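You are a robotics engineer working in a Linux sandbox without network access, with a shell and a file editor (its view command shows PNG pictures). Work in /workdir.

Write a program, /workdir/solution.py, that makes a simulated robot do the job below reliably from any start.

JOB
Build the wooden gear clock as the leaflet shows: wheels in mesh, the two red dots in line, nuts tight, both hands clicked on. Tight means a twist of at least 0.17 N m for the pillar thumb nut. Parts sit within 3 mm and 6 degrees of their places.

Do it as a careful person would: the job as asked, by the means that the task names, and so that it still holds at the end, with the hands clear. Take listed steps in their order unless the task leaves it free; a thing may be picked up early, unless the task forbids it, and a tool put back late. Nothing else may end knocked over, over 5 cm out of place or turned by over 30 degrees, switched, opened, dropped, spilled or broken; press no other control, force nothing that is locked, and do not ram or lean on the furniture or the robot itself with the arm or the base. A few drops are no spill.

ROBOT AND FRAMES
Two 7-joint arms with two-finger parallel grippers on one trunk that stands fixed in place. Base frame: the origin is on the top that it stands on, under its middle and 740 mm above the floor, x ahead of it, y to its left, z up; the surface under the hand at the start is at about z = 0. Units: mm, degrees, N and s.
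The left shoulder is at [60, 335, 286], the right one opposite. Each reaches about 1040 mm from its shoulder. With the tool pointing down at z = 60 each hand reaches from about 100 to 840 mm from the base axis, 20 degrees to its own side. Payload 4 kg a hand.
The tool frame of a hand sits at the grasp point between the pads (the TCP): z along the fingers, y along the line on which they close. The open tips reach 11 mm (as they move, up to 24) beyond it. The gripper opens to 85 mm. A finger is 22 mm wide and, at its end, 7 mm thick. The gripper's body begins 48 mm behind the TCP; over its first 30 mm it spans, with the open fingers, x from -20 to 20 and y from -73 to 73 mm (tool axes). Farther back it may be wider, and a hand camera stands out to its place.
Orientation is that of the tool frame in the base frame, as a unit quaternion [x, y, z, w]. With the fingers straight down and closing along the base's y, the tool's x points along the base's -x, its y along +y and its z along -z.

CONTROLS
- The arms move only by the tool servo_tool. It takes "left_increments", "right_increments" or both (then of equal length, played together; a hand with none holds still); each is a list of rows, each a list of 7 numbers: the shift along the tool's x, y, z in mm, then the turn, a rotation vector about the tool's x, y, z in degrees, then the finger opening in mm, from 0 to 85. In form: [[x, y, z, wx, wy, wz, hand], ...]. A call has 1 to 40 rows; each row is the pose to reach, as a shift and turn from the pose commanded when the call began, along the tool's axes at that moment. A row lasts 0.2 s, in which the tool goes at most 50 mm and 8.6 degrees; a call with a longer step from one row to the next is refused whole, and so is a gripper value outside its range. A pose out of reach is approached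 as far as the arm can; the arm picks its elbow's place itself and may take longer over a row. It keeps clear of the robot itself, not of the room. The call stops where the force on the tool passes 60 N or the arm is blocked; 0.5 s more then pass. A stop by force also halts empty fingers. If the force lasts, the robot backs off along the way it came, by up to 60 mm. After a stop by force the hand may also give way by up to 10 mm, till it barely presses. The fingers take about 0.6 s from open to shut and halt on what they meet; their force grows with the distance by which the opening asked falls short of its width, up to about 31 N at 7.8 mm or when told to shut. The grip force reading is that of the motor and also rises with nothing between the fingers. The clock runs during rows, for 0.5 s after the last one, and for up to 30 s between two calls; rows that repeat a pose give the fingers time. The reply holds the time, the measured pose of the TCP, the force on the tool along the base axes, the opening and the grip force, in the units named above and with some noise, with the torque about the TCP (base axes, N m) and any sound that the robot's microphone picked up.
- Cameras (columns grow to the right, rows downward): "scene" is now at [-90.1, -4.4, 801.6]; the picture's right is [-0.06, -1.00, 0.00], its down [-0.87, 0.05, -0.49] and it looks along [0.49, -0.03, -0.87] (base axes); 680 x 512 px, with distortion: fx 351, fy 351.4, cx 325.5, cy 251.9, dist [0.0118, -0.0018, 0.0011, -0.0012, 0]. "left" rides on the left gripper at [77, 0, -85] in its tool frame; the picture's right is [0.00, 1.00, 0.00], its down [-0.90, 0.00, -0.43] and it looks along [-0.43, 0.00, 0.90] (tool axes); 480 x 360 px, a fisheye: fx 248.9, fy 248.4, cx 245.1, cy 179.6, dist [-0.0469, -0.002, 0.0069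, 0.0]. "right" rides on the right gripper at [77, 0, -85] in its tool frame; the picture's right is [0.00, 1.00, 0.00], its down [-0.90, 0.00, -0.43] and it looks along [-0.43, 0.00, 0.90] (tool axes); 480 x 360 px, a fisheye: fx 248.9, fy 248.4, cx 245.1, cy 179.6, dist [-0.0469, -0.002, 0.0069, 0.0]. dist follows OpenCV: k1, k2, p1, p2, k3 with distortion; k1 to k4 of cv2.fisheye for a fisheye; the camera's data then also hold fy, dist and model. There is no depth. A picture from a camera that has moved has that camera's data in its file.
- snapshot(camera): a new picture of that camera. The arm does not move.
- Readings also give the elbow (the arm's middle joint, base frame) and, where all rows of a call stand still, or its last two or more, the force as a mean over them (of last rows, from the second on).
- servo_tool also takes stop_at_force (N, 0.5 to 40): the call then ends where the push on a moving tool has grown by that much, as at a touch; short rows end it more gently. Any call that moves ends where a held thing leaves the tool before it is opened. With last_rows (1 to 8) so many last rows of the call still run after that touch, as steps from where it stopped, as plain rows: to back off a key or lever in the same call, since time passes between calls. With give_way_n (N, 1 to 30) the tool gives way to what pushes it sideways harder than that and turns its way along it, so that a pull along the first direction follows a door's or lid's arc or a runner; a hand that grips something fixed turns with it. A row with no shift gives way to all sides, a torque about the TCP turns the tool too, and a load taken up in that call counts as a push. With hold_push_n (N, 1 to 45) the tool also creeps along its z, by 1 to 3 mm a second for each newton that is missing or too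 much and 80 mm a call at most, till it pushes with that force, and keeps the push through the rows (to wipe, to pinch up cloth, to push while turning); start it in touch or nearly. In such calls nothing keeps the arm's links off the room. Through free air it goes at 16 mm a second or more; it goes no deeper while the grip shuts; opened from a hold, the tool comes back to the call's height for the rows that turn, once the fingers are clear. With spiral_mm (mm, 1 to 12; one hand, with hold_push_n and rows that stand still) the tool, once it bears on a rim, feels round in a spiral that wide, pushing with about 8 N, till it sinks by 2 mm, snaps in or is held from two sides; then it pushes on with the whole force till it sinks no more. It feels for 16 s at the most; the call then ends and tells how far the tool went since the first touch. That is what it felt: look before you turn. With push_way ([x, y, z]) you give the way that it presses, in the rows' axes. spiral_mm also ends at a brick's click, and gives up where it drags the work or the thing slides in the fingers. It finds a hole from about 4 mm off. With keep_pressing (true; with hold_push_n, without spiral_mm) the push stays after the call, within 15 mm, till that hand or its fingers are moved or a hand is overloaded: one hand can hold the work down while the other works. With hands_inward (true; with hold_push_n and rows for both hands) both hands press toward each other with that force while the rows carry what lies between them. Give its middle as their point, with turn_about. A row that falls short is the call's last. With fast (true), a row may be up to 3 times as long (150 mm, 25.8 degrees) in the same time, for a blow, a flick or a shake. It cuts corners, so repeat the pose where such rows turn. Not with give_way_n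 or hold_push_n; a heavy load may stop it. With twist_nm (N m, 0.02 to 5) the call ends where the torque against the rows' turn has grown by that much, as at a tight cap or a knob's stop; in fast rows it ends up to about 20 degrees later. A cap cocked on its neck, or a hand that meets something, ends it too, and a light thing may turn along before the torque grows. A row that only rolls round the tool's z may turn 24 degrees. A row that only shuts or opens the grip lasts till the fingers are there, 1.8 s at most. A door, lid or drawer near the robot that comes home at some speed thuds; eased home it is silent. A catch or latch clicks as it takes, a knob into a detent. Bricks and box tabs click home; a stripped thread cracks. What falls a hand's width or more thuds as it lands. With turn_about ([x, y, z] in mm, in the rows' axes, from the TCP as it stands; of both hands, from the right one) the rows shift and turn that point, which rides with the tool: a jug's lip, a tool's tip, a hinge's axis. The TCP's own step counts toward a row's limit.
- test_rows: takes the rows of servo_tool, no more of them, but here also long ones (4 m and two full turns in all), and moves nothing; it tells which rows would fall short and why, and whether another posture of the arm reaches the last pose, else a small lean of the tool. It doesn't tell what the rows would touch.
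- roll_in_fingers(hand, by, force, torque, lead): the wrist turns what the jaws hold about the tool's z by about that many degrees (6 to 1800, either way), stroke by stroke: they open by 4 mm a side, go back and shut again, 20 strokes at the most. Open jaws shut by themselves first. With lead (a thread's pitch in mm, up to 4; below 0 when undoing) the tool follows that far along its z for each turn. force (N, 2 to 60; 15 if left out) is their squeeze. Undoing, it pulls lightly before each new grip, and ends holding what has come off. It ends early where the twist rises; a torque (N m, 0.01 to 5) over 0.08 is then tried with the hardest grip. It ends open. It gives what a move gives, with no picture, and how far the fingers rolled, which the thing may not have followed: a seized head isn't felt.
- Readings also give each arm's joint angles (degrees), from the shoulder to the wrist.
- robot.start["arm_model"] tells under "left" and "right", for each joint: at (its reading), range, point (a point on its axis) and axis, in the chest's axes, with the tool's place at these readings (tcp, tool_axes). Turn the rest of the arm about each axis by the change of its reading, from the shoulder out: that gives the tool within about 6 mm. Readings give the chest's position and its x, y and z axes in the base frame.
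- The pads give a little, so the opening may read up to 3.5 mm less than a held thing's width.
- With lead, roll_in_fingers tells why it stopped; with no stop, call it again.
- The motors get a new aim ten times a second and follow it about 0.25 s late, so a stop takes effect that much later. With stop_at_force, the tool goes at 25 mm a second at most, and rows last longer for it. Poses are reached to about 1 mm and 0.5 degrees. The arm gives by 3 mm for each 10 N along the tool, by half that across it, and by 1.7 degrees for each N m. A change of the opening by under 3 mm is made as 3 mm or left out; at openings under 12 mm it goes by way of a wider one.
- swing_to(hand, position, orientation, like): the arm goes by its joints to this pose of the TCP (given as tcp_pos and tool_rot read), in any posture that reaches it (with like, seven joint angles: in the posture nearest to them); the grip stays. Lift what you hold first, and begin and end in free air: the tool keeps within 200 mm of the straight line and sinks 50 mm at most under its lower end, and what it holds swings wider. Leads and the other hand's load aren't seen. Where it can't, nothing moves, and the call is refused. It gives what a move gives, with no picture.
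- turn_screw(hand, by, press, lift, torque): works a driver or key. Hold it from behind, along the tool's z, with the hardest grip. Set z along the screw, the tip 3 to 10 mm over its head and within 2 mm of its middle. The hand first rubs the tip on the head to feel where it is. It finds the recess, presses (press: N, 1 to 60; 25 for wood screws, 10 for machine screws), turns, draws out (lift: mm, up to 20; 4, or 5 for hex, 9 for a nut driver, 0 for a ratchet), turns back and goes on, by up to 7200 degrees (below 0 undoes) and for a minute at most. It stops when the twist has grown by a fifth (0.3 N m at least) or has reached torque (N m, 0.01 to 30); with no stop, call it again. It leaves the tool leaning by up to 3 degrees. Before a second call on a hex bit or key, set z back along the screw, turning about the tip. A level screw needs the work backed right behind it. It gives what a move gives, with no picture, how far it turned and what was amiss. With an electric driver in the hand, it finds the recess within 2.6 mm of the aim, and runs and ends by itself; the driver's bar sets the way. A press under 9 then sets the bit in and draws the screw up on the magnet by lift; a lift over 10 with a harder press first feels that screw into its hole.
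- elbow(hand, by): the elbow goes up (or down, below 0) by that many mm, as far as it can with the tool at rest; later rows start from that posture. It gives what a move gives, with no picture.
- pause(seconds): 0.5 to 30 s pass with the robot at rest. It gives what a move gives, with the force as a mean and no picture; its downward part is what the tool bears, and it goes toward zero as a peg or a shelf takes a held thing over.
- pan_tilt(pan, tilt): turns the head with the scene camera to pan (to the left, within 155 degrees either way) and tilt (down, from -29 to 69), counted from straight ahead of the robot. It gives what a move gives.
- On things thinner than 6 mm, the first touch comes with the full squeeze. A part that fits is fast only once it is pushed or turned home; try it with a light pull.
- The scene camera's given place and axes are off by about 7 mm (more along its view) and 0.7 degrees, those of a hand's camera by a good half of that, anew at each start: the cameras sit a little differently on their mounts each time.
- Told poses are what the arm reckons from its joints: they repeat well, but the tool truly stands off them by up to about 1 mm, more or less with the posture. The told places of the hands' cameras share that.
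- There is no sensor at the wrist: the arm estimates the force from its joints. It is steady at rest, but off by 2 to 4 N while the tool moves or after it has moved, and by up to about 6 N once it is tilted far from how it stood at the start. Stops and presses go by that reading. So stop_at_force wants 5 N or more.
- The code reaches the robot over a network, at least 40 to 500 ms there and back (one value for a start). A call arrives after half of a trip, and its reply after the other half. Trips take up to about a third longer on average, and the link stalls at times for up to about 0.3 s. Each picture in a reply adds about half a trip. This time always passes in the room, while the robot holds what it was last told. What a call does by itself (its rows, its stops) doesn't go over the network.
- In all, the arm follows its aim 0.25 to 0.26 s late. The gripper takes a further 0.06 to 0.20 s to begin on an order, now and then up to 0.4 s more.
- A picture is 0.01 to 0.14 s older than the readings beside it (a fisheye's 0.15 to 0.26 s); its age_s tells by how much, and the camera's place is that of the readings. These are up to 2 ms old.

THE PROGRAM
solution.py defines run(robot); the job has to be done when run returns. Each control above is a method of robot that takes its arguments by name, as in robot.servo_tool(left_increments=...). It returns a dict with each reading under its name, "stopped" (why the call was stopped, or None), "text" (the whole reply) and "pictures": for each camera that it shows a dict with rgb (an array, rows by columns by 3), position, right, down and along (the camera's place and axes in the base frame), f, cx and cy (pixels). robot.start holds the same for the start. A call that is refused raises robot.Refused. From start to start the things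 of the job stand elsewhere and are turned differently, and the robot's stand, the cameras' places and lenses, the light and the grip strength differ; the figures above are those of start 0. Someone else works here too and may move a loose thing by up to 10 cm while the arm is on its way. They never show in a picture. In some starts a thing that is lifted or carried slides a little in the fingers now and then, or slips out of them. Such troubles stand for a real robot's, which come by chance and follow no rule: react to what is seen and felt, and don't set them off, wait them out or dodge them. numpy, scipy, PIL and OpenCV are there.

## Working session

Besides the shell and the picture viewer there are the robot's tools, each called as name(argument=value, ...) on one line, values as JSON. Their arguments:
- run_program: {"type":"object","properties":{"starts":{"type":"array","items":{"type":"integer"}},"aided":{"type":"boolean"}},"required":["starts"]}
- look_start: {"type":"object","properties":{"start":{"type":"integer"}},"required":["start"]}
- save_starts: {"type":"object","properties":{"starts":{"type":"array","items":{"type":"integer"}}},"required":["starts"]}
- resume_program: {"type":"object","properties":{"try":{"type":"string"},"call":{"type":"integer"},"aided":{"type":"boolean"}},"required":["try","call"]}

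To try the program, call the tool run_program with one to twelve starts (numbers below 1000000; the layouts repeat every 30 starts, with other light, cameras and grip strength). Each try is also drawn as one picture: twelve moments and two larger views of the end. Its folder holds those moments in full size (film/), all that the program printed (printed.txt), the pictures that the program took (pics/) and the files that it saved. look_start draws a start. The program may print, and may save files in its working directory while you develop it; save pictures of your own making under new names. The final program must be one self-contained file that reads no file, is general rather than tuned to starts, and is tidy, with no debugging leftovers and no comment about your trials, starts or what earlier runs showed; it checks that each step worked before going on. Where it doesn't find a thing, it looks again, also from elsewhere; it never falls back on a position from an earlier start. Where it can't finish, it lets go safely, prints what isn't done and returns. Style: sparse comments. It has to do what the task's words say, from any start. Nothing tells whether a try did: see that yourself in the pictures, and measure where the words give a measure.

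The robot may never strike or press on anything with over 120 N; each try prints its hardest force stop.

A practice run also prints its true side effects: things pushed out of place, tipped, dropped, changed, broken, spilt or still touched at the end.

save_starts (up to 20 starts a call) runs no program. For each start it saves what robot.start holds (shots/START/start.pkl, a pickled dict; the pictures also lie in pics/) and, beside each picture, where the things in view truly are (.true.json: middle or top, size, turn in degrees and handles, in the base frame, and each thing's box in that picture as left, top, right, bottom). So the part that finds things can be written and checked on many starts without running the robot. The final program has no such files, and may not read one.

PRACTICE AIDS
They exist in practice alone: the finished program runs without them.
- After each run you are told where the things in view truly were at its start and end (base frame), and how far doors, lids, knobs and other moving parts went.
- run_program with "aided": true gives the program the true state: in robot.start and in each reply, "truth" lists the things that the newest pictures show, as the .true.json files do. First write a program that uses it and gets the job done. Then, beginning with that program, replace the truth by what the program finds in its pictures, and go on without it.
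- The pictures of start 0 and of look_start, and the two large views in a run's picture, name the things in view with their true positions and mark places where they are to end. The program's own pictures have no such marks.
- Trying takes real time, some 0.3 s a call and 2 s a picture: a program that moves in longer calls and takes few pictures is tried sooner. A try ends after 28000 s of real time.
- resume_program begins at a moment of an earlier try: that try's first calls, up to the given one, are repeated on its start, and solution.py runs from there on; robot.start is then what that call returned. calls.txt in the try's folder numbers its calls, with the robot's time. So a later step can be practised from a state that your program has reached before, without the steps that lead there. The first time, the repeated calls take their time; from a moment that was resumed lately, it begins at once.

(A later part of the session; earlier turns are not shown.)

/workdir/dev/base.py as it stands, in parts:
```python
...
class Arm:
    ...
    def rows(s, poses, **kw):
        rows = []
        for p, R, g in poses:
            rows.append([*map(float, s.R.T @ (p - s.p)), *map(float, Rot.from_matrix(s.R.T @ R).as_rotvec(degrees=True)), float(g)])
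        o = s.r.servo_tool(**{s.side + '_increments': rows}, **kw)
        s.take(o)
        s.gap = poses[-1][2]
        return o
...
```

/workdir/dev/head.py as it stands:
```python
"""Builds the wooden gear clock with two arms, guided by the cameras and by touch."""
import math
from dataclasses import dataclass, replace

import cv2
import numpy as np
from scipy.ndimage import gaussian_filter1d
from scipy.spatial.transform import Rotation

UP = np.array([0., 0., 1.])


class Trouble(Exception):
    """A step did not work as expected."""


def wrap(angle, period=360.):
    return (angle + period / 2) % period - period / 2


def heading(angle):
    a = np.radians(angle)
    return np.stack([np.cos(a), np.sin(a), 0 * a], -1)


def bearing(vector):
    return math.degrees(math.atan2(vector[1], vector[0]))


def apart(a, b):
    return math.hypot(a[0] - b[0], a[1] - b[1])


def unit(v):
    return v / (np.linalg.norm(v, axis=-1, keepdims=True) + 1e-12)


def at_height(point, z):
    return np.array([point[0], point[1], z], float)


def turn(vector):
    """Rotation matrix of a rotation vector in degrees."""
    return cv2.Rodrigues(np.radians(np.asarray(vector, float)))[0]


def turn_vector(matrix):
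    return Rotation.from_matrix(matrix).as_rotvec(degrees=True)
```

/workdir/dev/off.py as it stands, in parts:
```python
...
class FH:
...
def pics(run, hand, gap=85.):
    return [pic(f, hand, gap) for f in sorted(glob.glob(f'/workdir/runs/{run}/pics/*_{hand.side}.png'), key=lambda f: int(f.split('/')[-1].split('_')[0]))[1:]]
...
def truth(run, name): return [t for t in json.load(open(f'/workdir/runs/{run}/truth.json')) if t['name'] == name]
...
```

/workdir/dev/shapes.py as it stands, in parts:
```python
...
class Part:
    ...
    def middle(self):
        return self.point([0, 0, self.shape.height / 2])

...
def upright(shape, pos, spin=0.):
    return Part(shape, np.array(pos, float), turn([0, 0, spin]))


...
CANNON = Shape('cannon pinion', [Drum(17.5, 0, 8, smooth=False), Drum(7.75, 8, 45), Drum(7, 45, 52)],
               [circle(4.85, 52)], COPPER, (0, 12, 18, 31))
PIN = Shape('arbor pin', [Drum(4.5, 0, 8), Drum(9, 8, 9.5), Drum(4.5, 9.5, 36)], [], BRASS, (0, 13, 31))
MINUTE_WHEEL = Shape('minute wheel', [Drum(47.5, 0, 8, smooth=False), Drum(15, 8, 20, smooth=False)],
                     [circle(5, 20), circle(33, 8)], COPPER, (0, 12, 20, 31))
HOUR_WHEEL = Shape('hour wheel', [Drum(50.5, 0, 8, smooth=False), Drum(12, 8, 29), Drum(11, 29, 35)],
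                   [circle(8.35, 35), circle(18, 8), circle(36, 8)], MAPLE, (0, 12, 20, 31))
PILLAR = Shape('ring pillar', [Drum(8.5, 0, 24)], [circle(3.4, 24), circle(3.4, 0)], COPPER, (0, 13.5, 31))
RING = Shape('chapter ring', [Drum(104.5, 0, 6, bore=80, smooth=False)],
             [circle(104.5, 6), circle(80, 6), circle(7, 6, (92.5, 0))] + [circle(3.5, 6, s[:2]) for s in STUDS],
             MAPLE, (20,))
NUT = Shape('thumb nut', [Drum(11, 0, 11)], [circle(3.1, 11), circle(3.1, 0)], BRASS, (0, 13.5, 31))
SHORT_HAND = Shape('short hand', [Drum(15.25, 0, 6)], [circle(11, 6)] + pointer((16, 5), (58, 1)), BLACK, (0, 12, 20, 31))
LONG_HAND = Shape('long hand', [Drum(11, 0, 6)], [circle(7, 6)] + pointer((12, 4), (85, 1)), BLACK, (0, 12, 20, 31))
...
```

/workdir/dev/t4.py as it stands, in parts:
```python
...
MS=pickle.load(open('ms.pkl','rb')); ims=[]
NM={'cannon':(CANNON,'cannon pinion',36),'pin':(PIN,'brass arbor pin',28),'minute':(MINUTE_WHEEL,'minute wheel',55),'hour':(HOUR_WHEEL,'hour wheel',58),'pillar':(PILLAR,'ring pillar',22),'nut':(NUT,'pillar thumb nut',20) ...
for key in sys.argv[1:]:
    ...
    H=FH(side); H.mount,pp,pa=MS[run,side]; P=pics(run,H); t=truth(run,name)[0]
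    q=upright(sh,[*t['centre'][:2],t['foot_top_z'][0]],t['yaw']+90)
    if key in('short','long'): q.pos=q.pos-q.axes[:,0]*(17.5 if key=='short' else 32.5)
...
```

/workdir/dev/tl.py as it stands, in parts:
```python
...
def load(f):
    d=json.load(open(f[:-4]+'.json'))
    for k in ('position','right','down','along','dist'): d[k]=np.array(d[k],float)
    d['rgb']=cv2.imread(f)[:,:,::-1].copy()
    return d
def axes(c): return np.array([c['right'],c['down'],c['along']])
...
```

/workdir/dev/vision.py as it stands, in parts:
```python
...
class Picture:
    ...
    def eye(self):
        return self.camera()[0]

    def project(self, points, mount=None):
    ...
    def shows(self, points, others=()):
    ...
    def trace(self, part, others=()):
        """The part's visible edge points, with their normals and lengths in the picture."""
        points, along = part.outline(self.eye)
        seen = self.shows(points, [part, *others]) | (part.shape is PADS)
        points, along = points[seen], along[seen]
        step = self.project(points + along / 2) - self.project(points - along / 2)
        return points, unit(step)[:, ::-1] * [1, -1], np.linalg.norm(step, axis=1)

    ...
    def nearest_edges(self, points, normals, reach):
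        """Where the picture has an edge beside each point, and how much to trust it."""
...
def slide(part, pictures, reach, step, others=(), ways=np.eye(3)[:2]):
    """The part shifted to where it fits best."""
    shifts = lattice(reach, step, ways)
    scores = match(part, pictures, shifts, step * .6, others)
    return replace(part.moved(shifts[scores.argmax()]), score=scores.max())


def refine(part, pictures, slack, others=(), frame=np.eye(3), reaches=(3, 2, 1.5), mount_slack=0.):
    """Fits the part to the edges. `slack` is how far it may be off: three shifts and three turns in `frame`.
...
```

View /workdir/v/a.png

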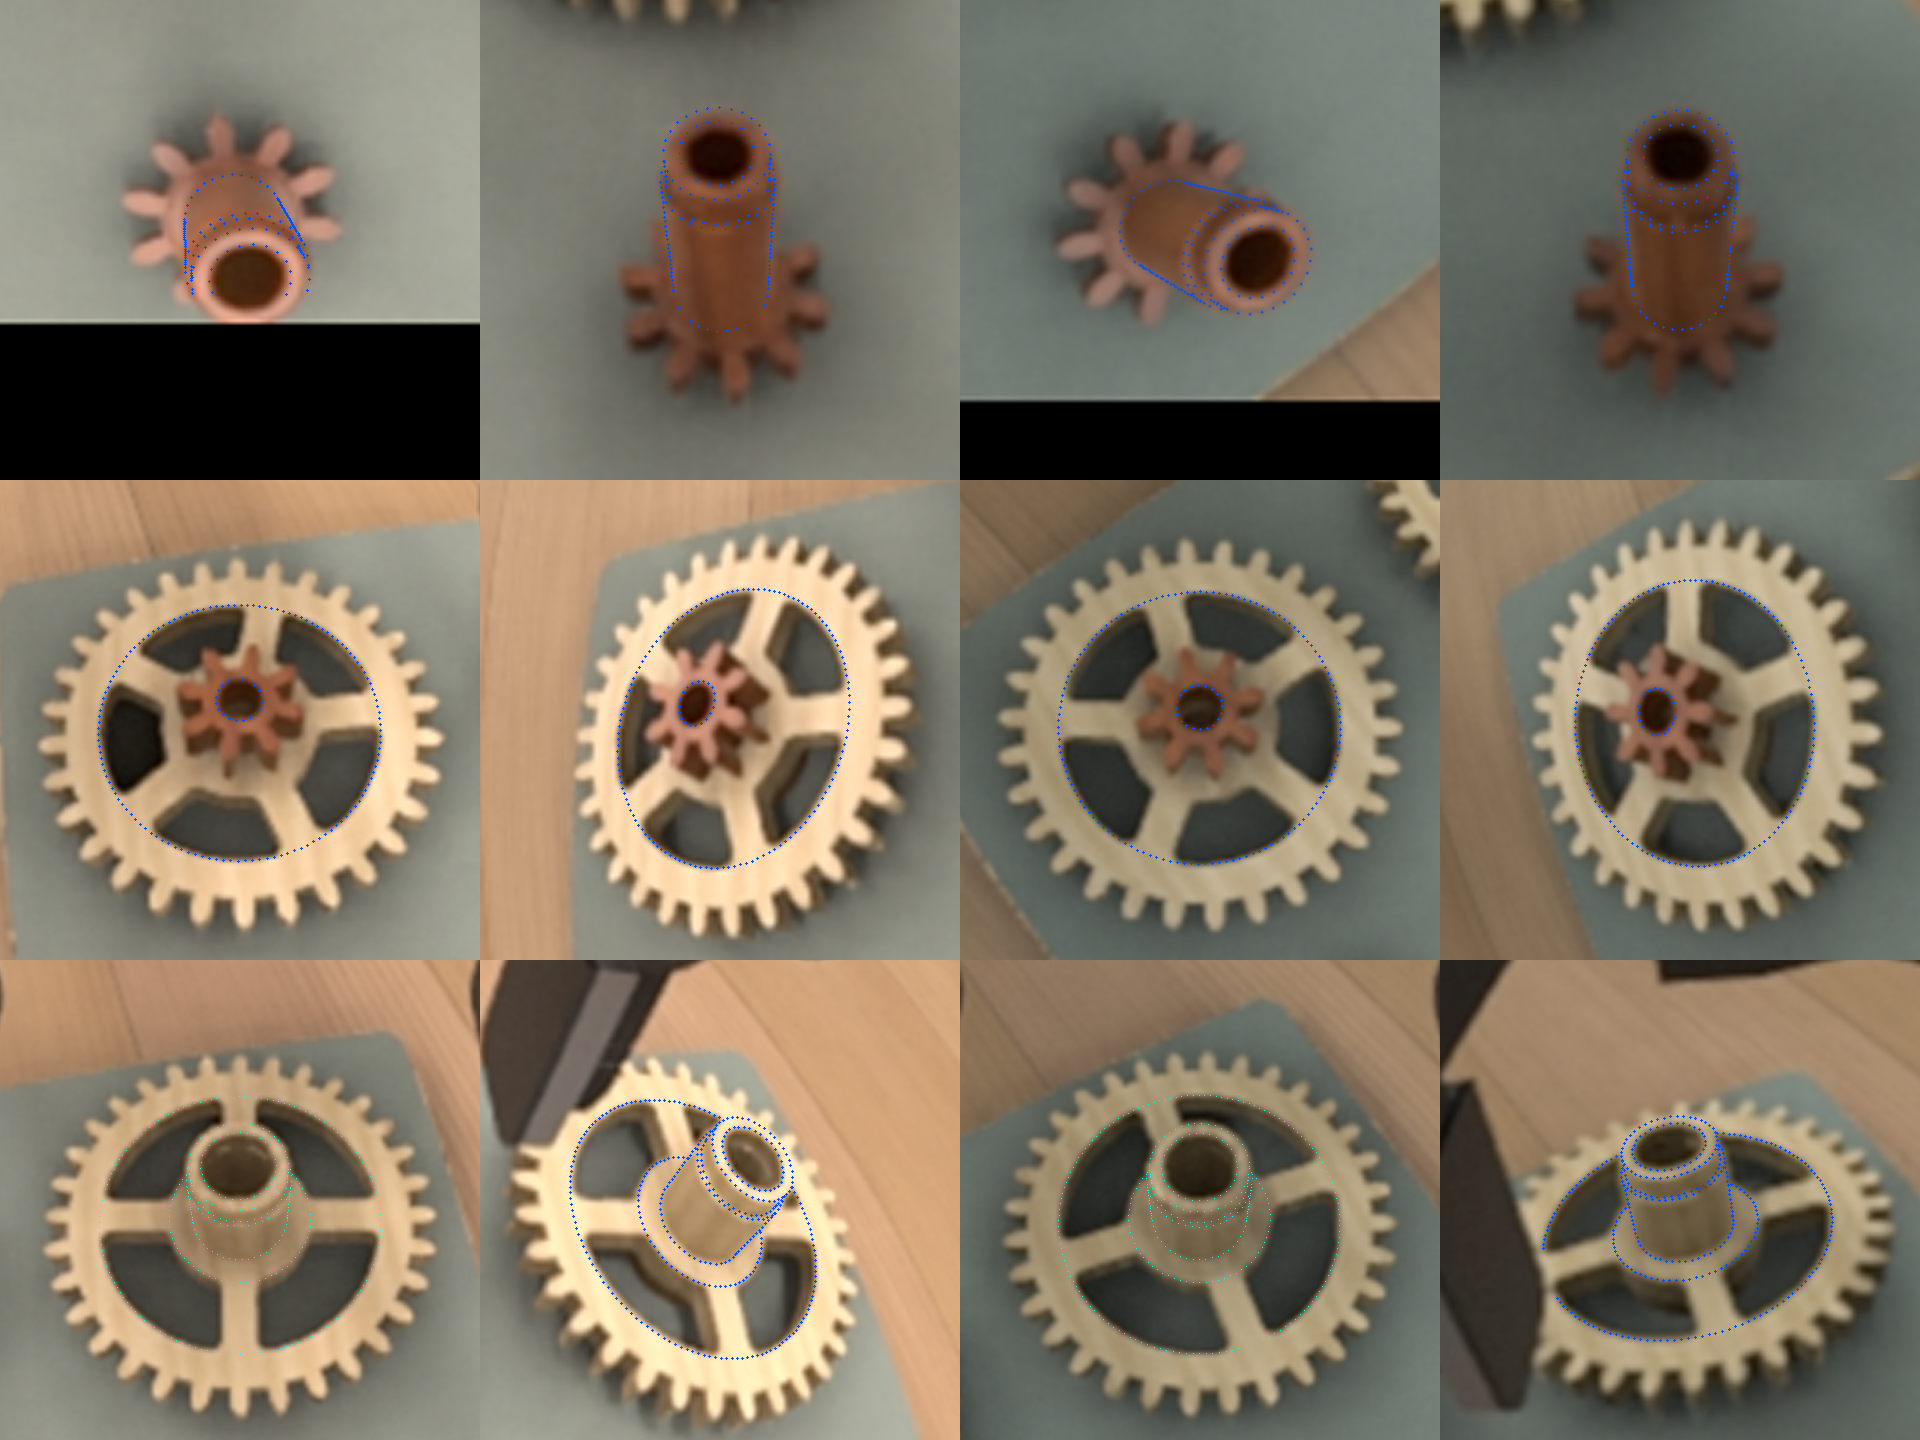

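```bash
cd /workdir/dev && cat > t5.py <<'E'
from off import *
import sys
MS=pickle.load(open('ms.pkl','rb'))
NM={'cannon':(CANNON,'cannon pinion'),'pin':(PIN,'brass arbor pin'),'minute':(MINUTE_WHEEL,'minute wheel'),'hour':(HOUR_WHEEL,'hour wheel'),'pillar':(PILLAR,'ring pillar'),'nut':(NUT,'pillar thumb nut'),'short':(SHORT_HAND,'short black pointer'),'long':(LONG_HAND,'long black pointer'),'ring':(RING,'chapter ring')}
for key in sys.argv[1:]:
  sh,name=NM[key]; side='left' if key in('cannon','pin','minute','hour') else 'right'; rows=[]; k=0
  for (run,sd),(m,pp,pa) in MS.items():
    if sd!=side: continue
    H=FH(side); H.mount=m; P=pics(run,H)
    for t in truth(run,name):
      if t['tilt']: continue
      q=upright(sh,[*t['centre'][:2],t['foot_top_z'][0]+pp[2]],t['yaw']+90)
      if key in('short','long'): q.pos=q.pos-q.axes[:,0]*(17.5 if key=='short' else 32.5)
      V=[p for p in P if p.shows(q.middle[None])[0] and np.linalg.norm(p.eye-q.middle)<290]
      if not V: continue
      q=slide(q,V,4,.5); q=refine(q,V,[2,2,0,0,0,3 if key in('short','long','ring') else 0])
      for p in V:
        X,n,l=p.trace(q)
        if len(X)<8: continue
        f,tr=p.nearest_edges(X,n,2); L=(X-q.pos)@q.axes; uv=p.project(X); rho=np.hypot(L[:,0],L[:,1]); rad=unit(L*[1,1,0])@q.axes.T
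        d=lambda v:((p.project(X+v*.1)-uv)*n).sum(1)*10
        zs={z for dr in sh.drums for z in(dr.low,dr.high)}
        for i,row in enumerate(zip(((f-uv)*n).sum(1),tr,l,d(rad),d(UP),d(np.eye(3)[0]),d(np.eye(3)[1]))):
            z=round(L[i,2],3); rows.append(((round(rho[i],2),z if z in zs else -1),k,*row))
      k+=1
  from collections import Counter
  G=[g for g,c in sorted(Counter(r[0] for r in rows).items()) if c>12*k]; rows=[r for r in rows if r[0] in G]
  A=np.zeros((len(rows),2*len(G)+2*k)); b=np.array([r[2] for r in rows]); w0=np.array([r[3]*min(r[4],3) for r in rows]); gi=np.array([G.index(r[0]) for r in rows])
  for i,r in enumerate(rows): A[i,2*gi[i]:2*gi[i]+2]=r[5:7]; A[i,2*len(G)+2*r[1]:][:2]=r[7:9]
  x=np.zeros(A.shape[1])
  for s in(1,.7,.5,.4,.4):
    w=w0/(1+((b-A@x)/s)**2); x=np.linalg.solve(A.T*w@A+np.eye(len(x))*3,A.T*w@b)
  print(key,k)
  for j,g in enumerate(G): print('   r %.2f z %.1f -> r %.2f z %.2f  n %d trust %.2f res %.2f'%(*g,g[0]+x[2*j],g[1]+x[2*j+1],(gi==j).sum(),np.mean([r[3] for r in rows if r[0]==g]),np.median(abs(b-A@x)[gi==j])))
E
OMP_NUM_THREADS=1 python3 t5.py cannon pin minute hour pillar nut short long ring;  OMP_NUM_THREADS=1 python3 t4.py pin short long >/dev/null
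```

```text
cannon 6
   r 4.85 z 52.0 -> r 4.31 z 52.07  n 506 trust 0.99 res 0.25
   r 7.00 z -1.0 -> r 7.28 z -1.00  n 275 trust 0.96 res 0.57
   r 7.00 z 45.0 -> r 7.32 z 45.75  n 414 trust 0.85 res 0.79
   r 7.00 z 52.0 -> r 6.79 z 51.81  n 747 trust 0.88 res 0.52
   r 7.75 z -1.0 -> r 7.68 z -1.00  n 1424 trust 0.90 res 0.33
   r 7.75 z 8.0 -> r 7.66 z 8.97  n 470 trust 0.80 res 0.42
   r 7.75 z 45.0 -> r 7.88 z 45.16  n 556 trust 0.87 res 0.49
pin 3
   r 4.50 z -1.0 -> r 4.66 z -1.00  n 396 trust 0.95 res 0.33
   r 4.50 z 9.5 -> r 4.59 z 10.08  n 107 trust 0.92 res 0.32
   r 4.50 z 36.0 -> r 4.32 z 35.17  n 198 trust 0.97 res 0.74
   r 9.00 z 8.0 -> r 8.91 z 9.47  n 211 trust 0.97 res 0.38
   r 9.00 z 9.5 -> r 8.96 z 9.93  n 326 trust 0.96 res 0.30
minute 6
   r 5.00 z 20.0 -> r 4.88 z 20.67  n 386 trust 0.99 res 0.20
   r 33.00 z 8.0 -> r 32.76 z 8.63  n 2527 trust 0.89 res 0.27
hour 6
   r 8.35 z 35.0 -> r 8.16 z 35.17  n 595 trust 1.00 res 0.23
   r 11.00 z -1.0 -> r 11.13 z -1.00  n 147 trust 0.97 res 0.70
   r 11.00 z 29.0 -> r 11.05 z 29.36  n 444 trust 0.87 res 0.51
   r 11.00 z 35.0 -> r 11.25 z 35.08  n 787 trust 0.91 res 0.32
   r 12.00 z -1.0 -> r 12.35 z -1.00  n 530 trust 0.89 res 0.41
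   r 12.00 z 8.0 -> r 12.35 z 8.98  n 482 trust 0.90 res 0.23
   r 12.00 z 29.0 -> r 12.03 z 29.97  n 568 trust 0.89 res 0.59
   r 18.00 z 8.0 -> r 18.29 z 8.41  n 993 trust 0.86 res 0.32
   r 36.00 z 8.0 -> r 35.79 z 8.46  n 2335 trust 0.92 res 0.21
pillar 18
   r 3.40 z 24.0 -> r 3.44 z 23.96  n 1305 trust 0.99 res 0.29
   r 8.50 z -1.0 -> r 8.68 z -1.00  n 2600 trust 0.94 res 0.41
   r 8.50 z 0.0 -> r 8.62 z 0.42  n 1410 trust 0.89 res 0.29
   r 8.50 z 24.0 -> r 8.56 z 23.98  n 2749 trust 0.94 res 0.42
nut 17
   r 3.10 z 11.0 -> r 2.96 z 11.36  n 1132 trust 0.99 res 0.23
   r 11.00 z -1.0 -> r 10.72 z -1.00  n 947 trust 0.97 res 0.36
   r 11.00 z 0.0 -> r 10.68 z 0.15  n 1453 trust 0.91 res 0.36
   r 11.00 z 11.0 -> r 10.89 z 11.26  n 3068 trust 0.98 res 0.24
short 6
   r 11.00 z 6.0 -> r 10.96 z 6.77  n 892 trust 0.92 res 0.53
   r 15.25 z -1.0 -> r 15.54 z -1.00  n 163 trust 0.83 res 0.26
   r 15.25 z 0.0 -> r 15.52 z 0.84  n 612 trust 0.74 res 0.39
   r 15.25 z 6.0 -> r 15.55 z 5.97  n 1216 trust 0.74 res 0.40
long 6
   r 7.00 z 6.0 -> r 6.91 z 6.70  n 485 trust 0.95 res 0.46
   r 11.00 z -1.0 -> r 11.51 z -1.00  n 139 trust 0.71 res 0.32
   r 11.00 z 0.0 -> r 11.61 z 0.95  n 400 trust 0.77 res 0.41
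   r 11.00 z 6.0 -> r 11.37 z 6.05  n 756 trust 0.74 res 0.47
ring 6
   r 80.00 z 6.0 -> r 79.79 z 6.20  n 2286 trust 0.99 res 0.22
   r 104.50 z 6.0 -> r 104.90 z 6.24  n 2254 trust 0.99 res 0.23
```

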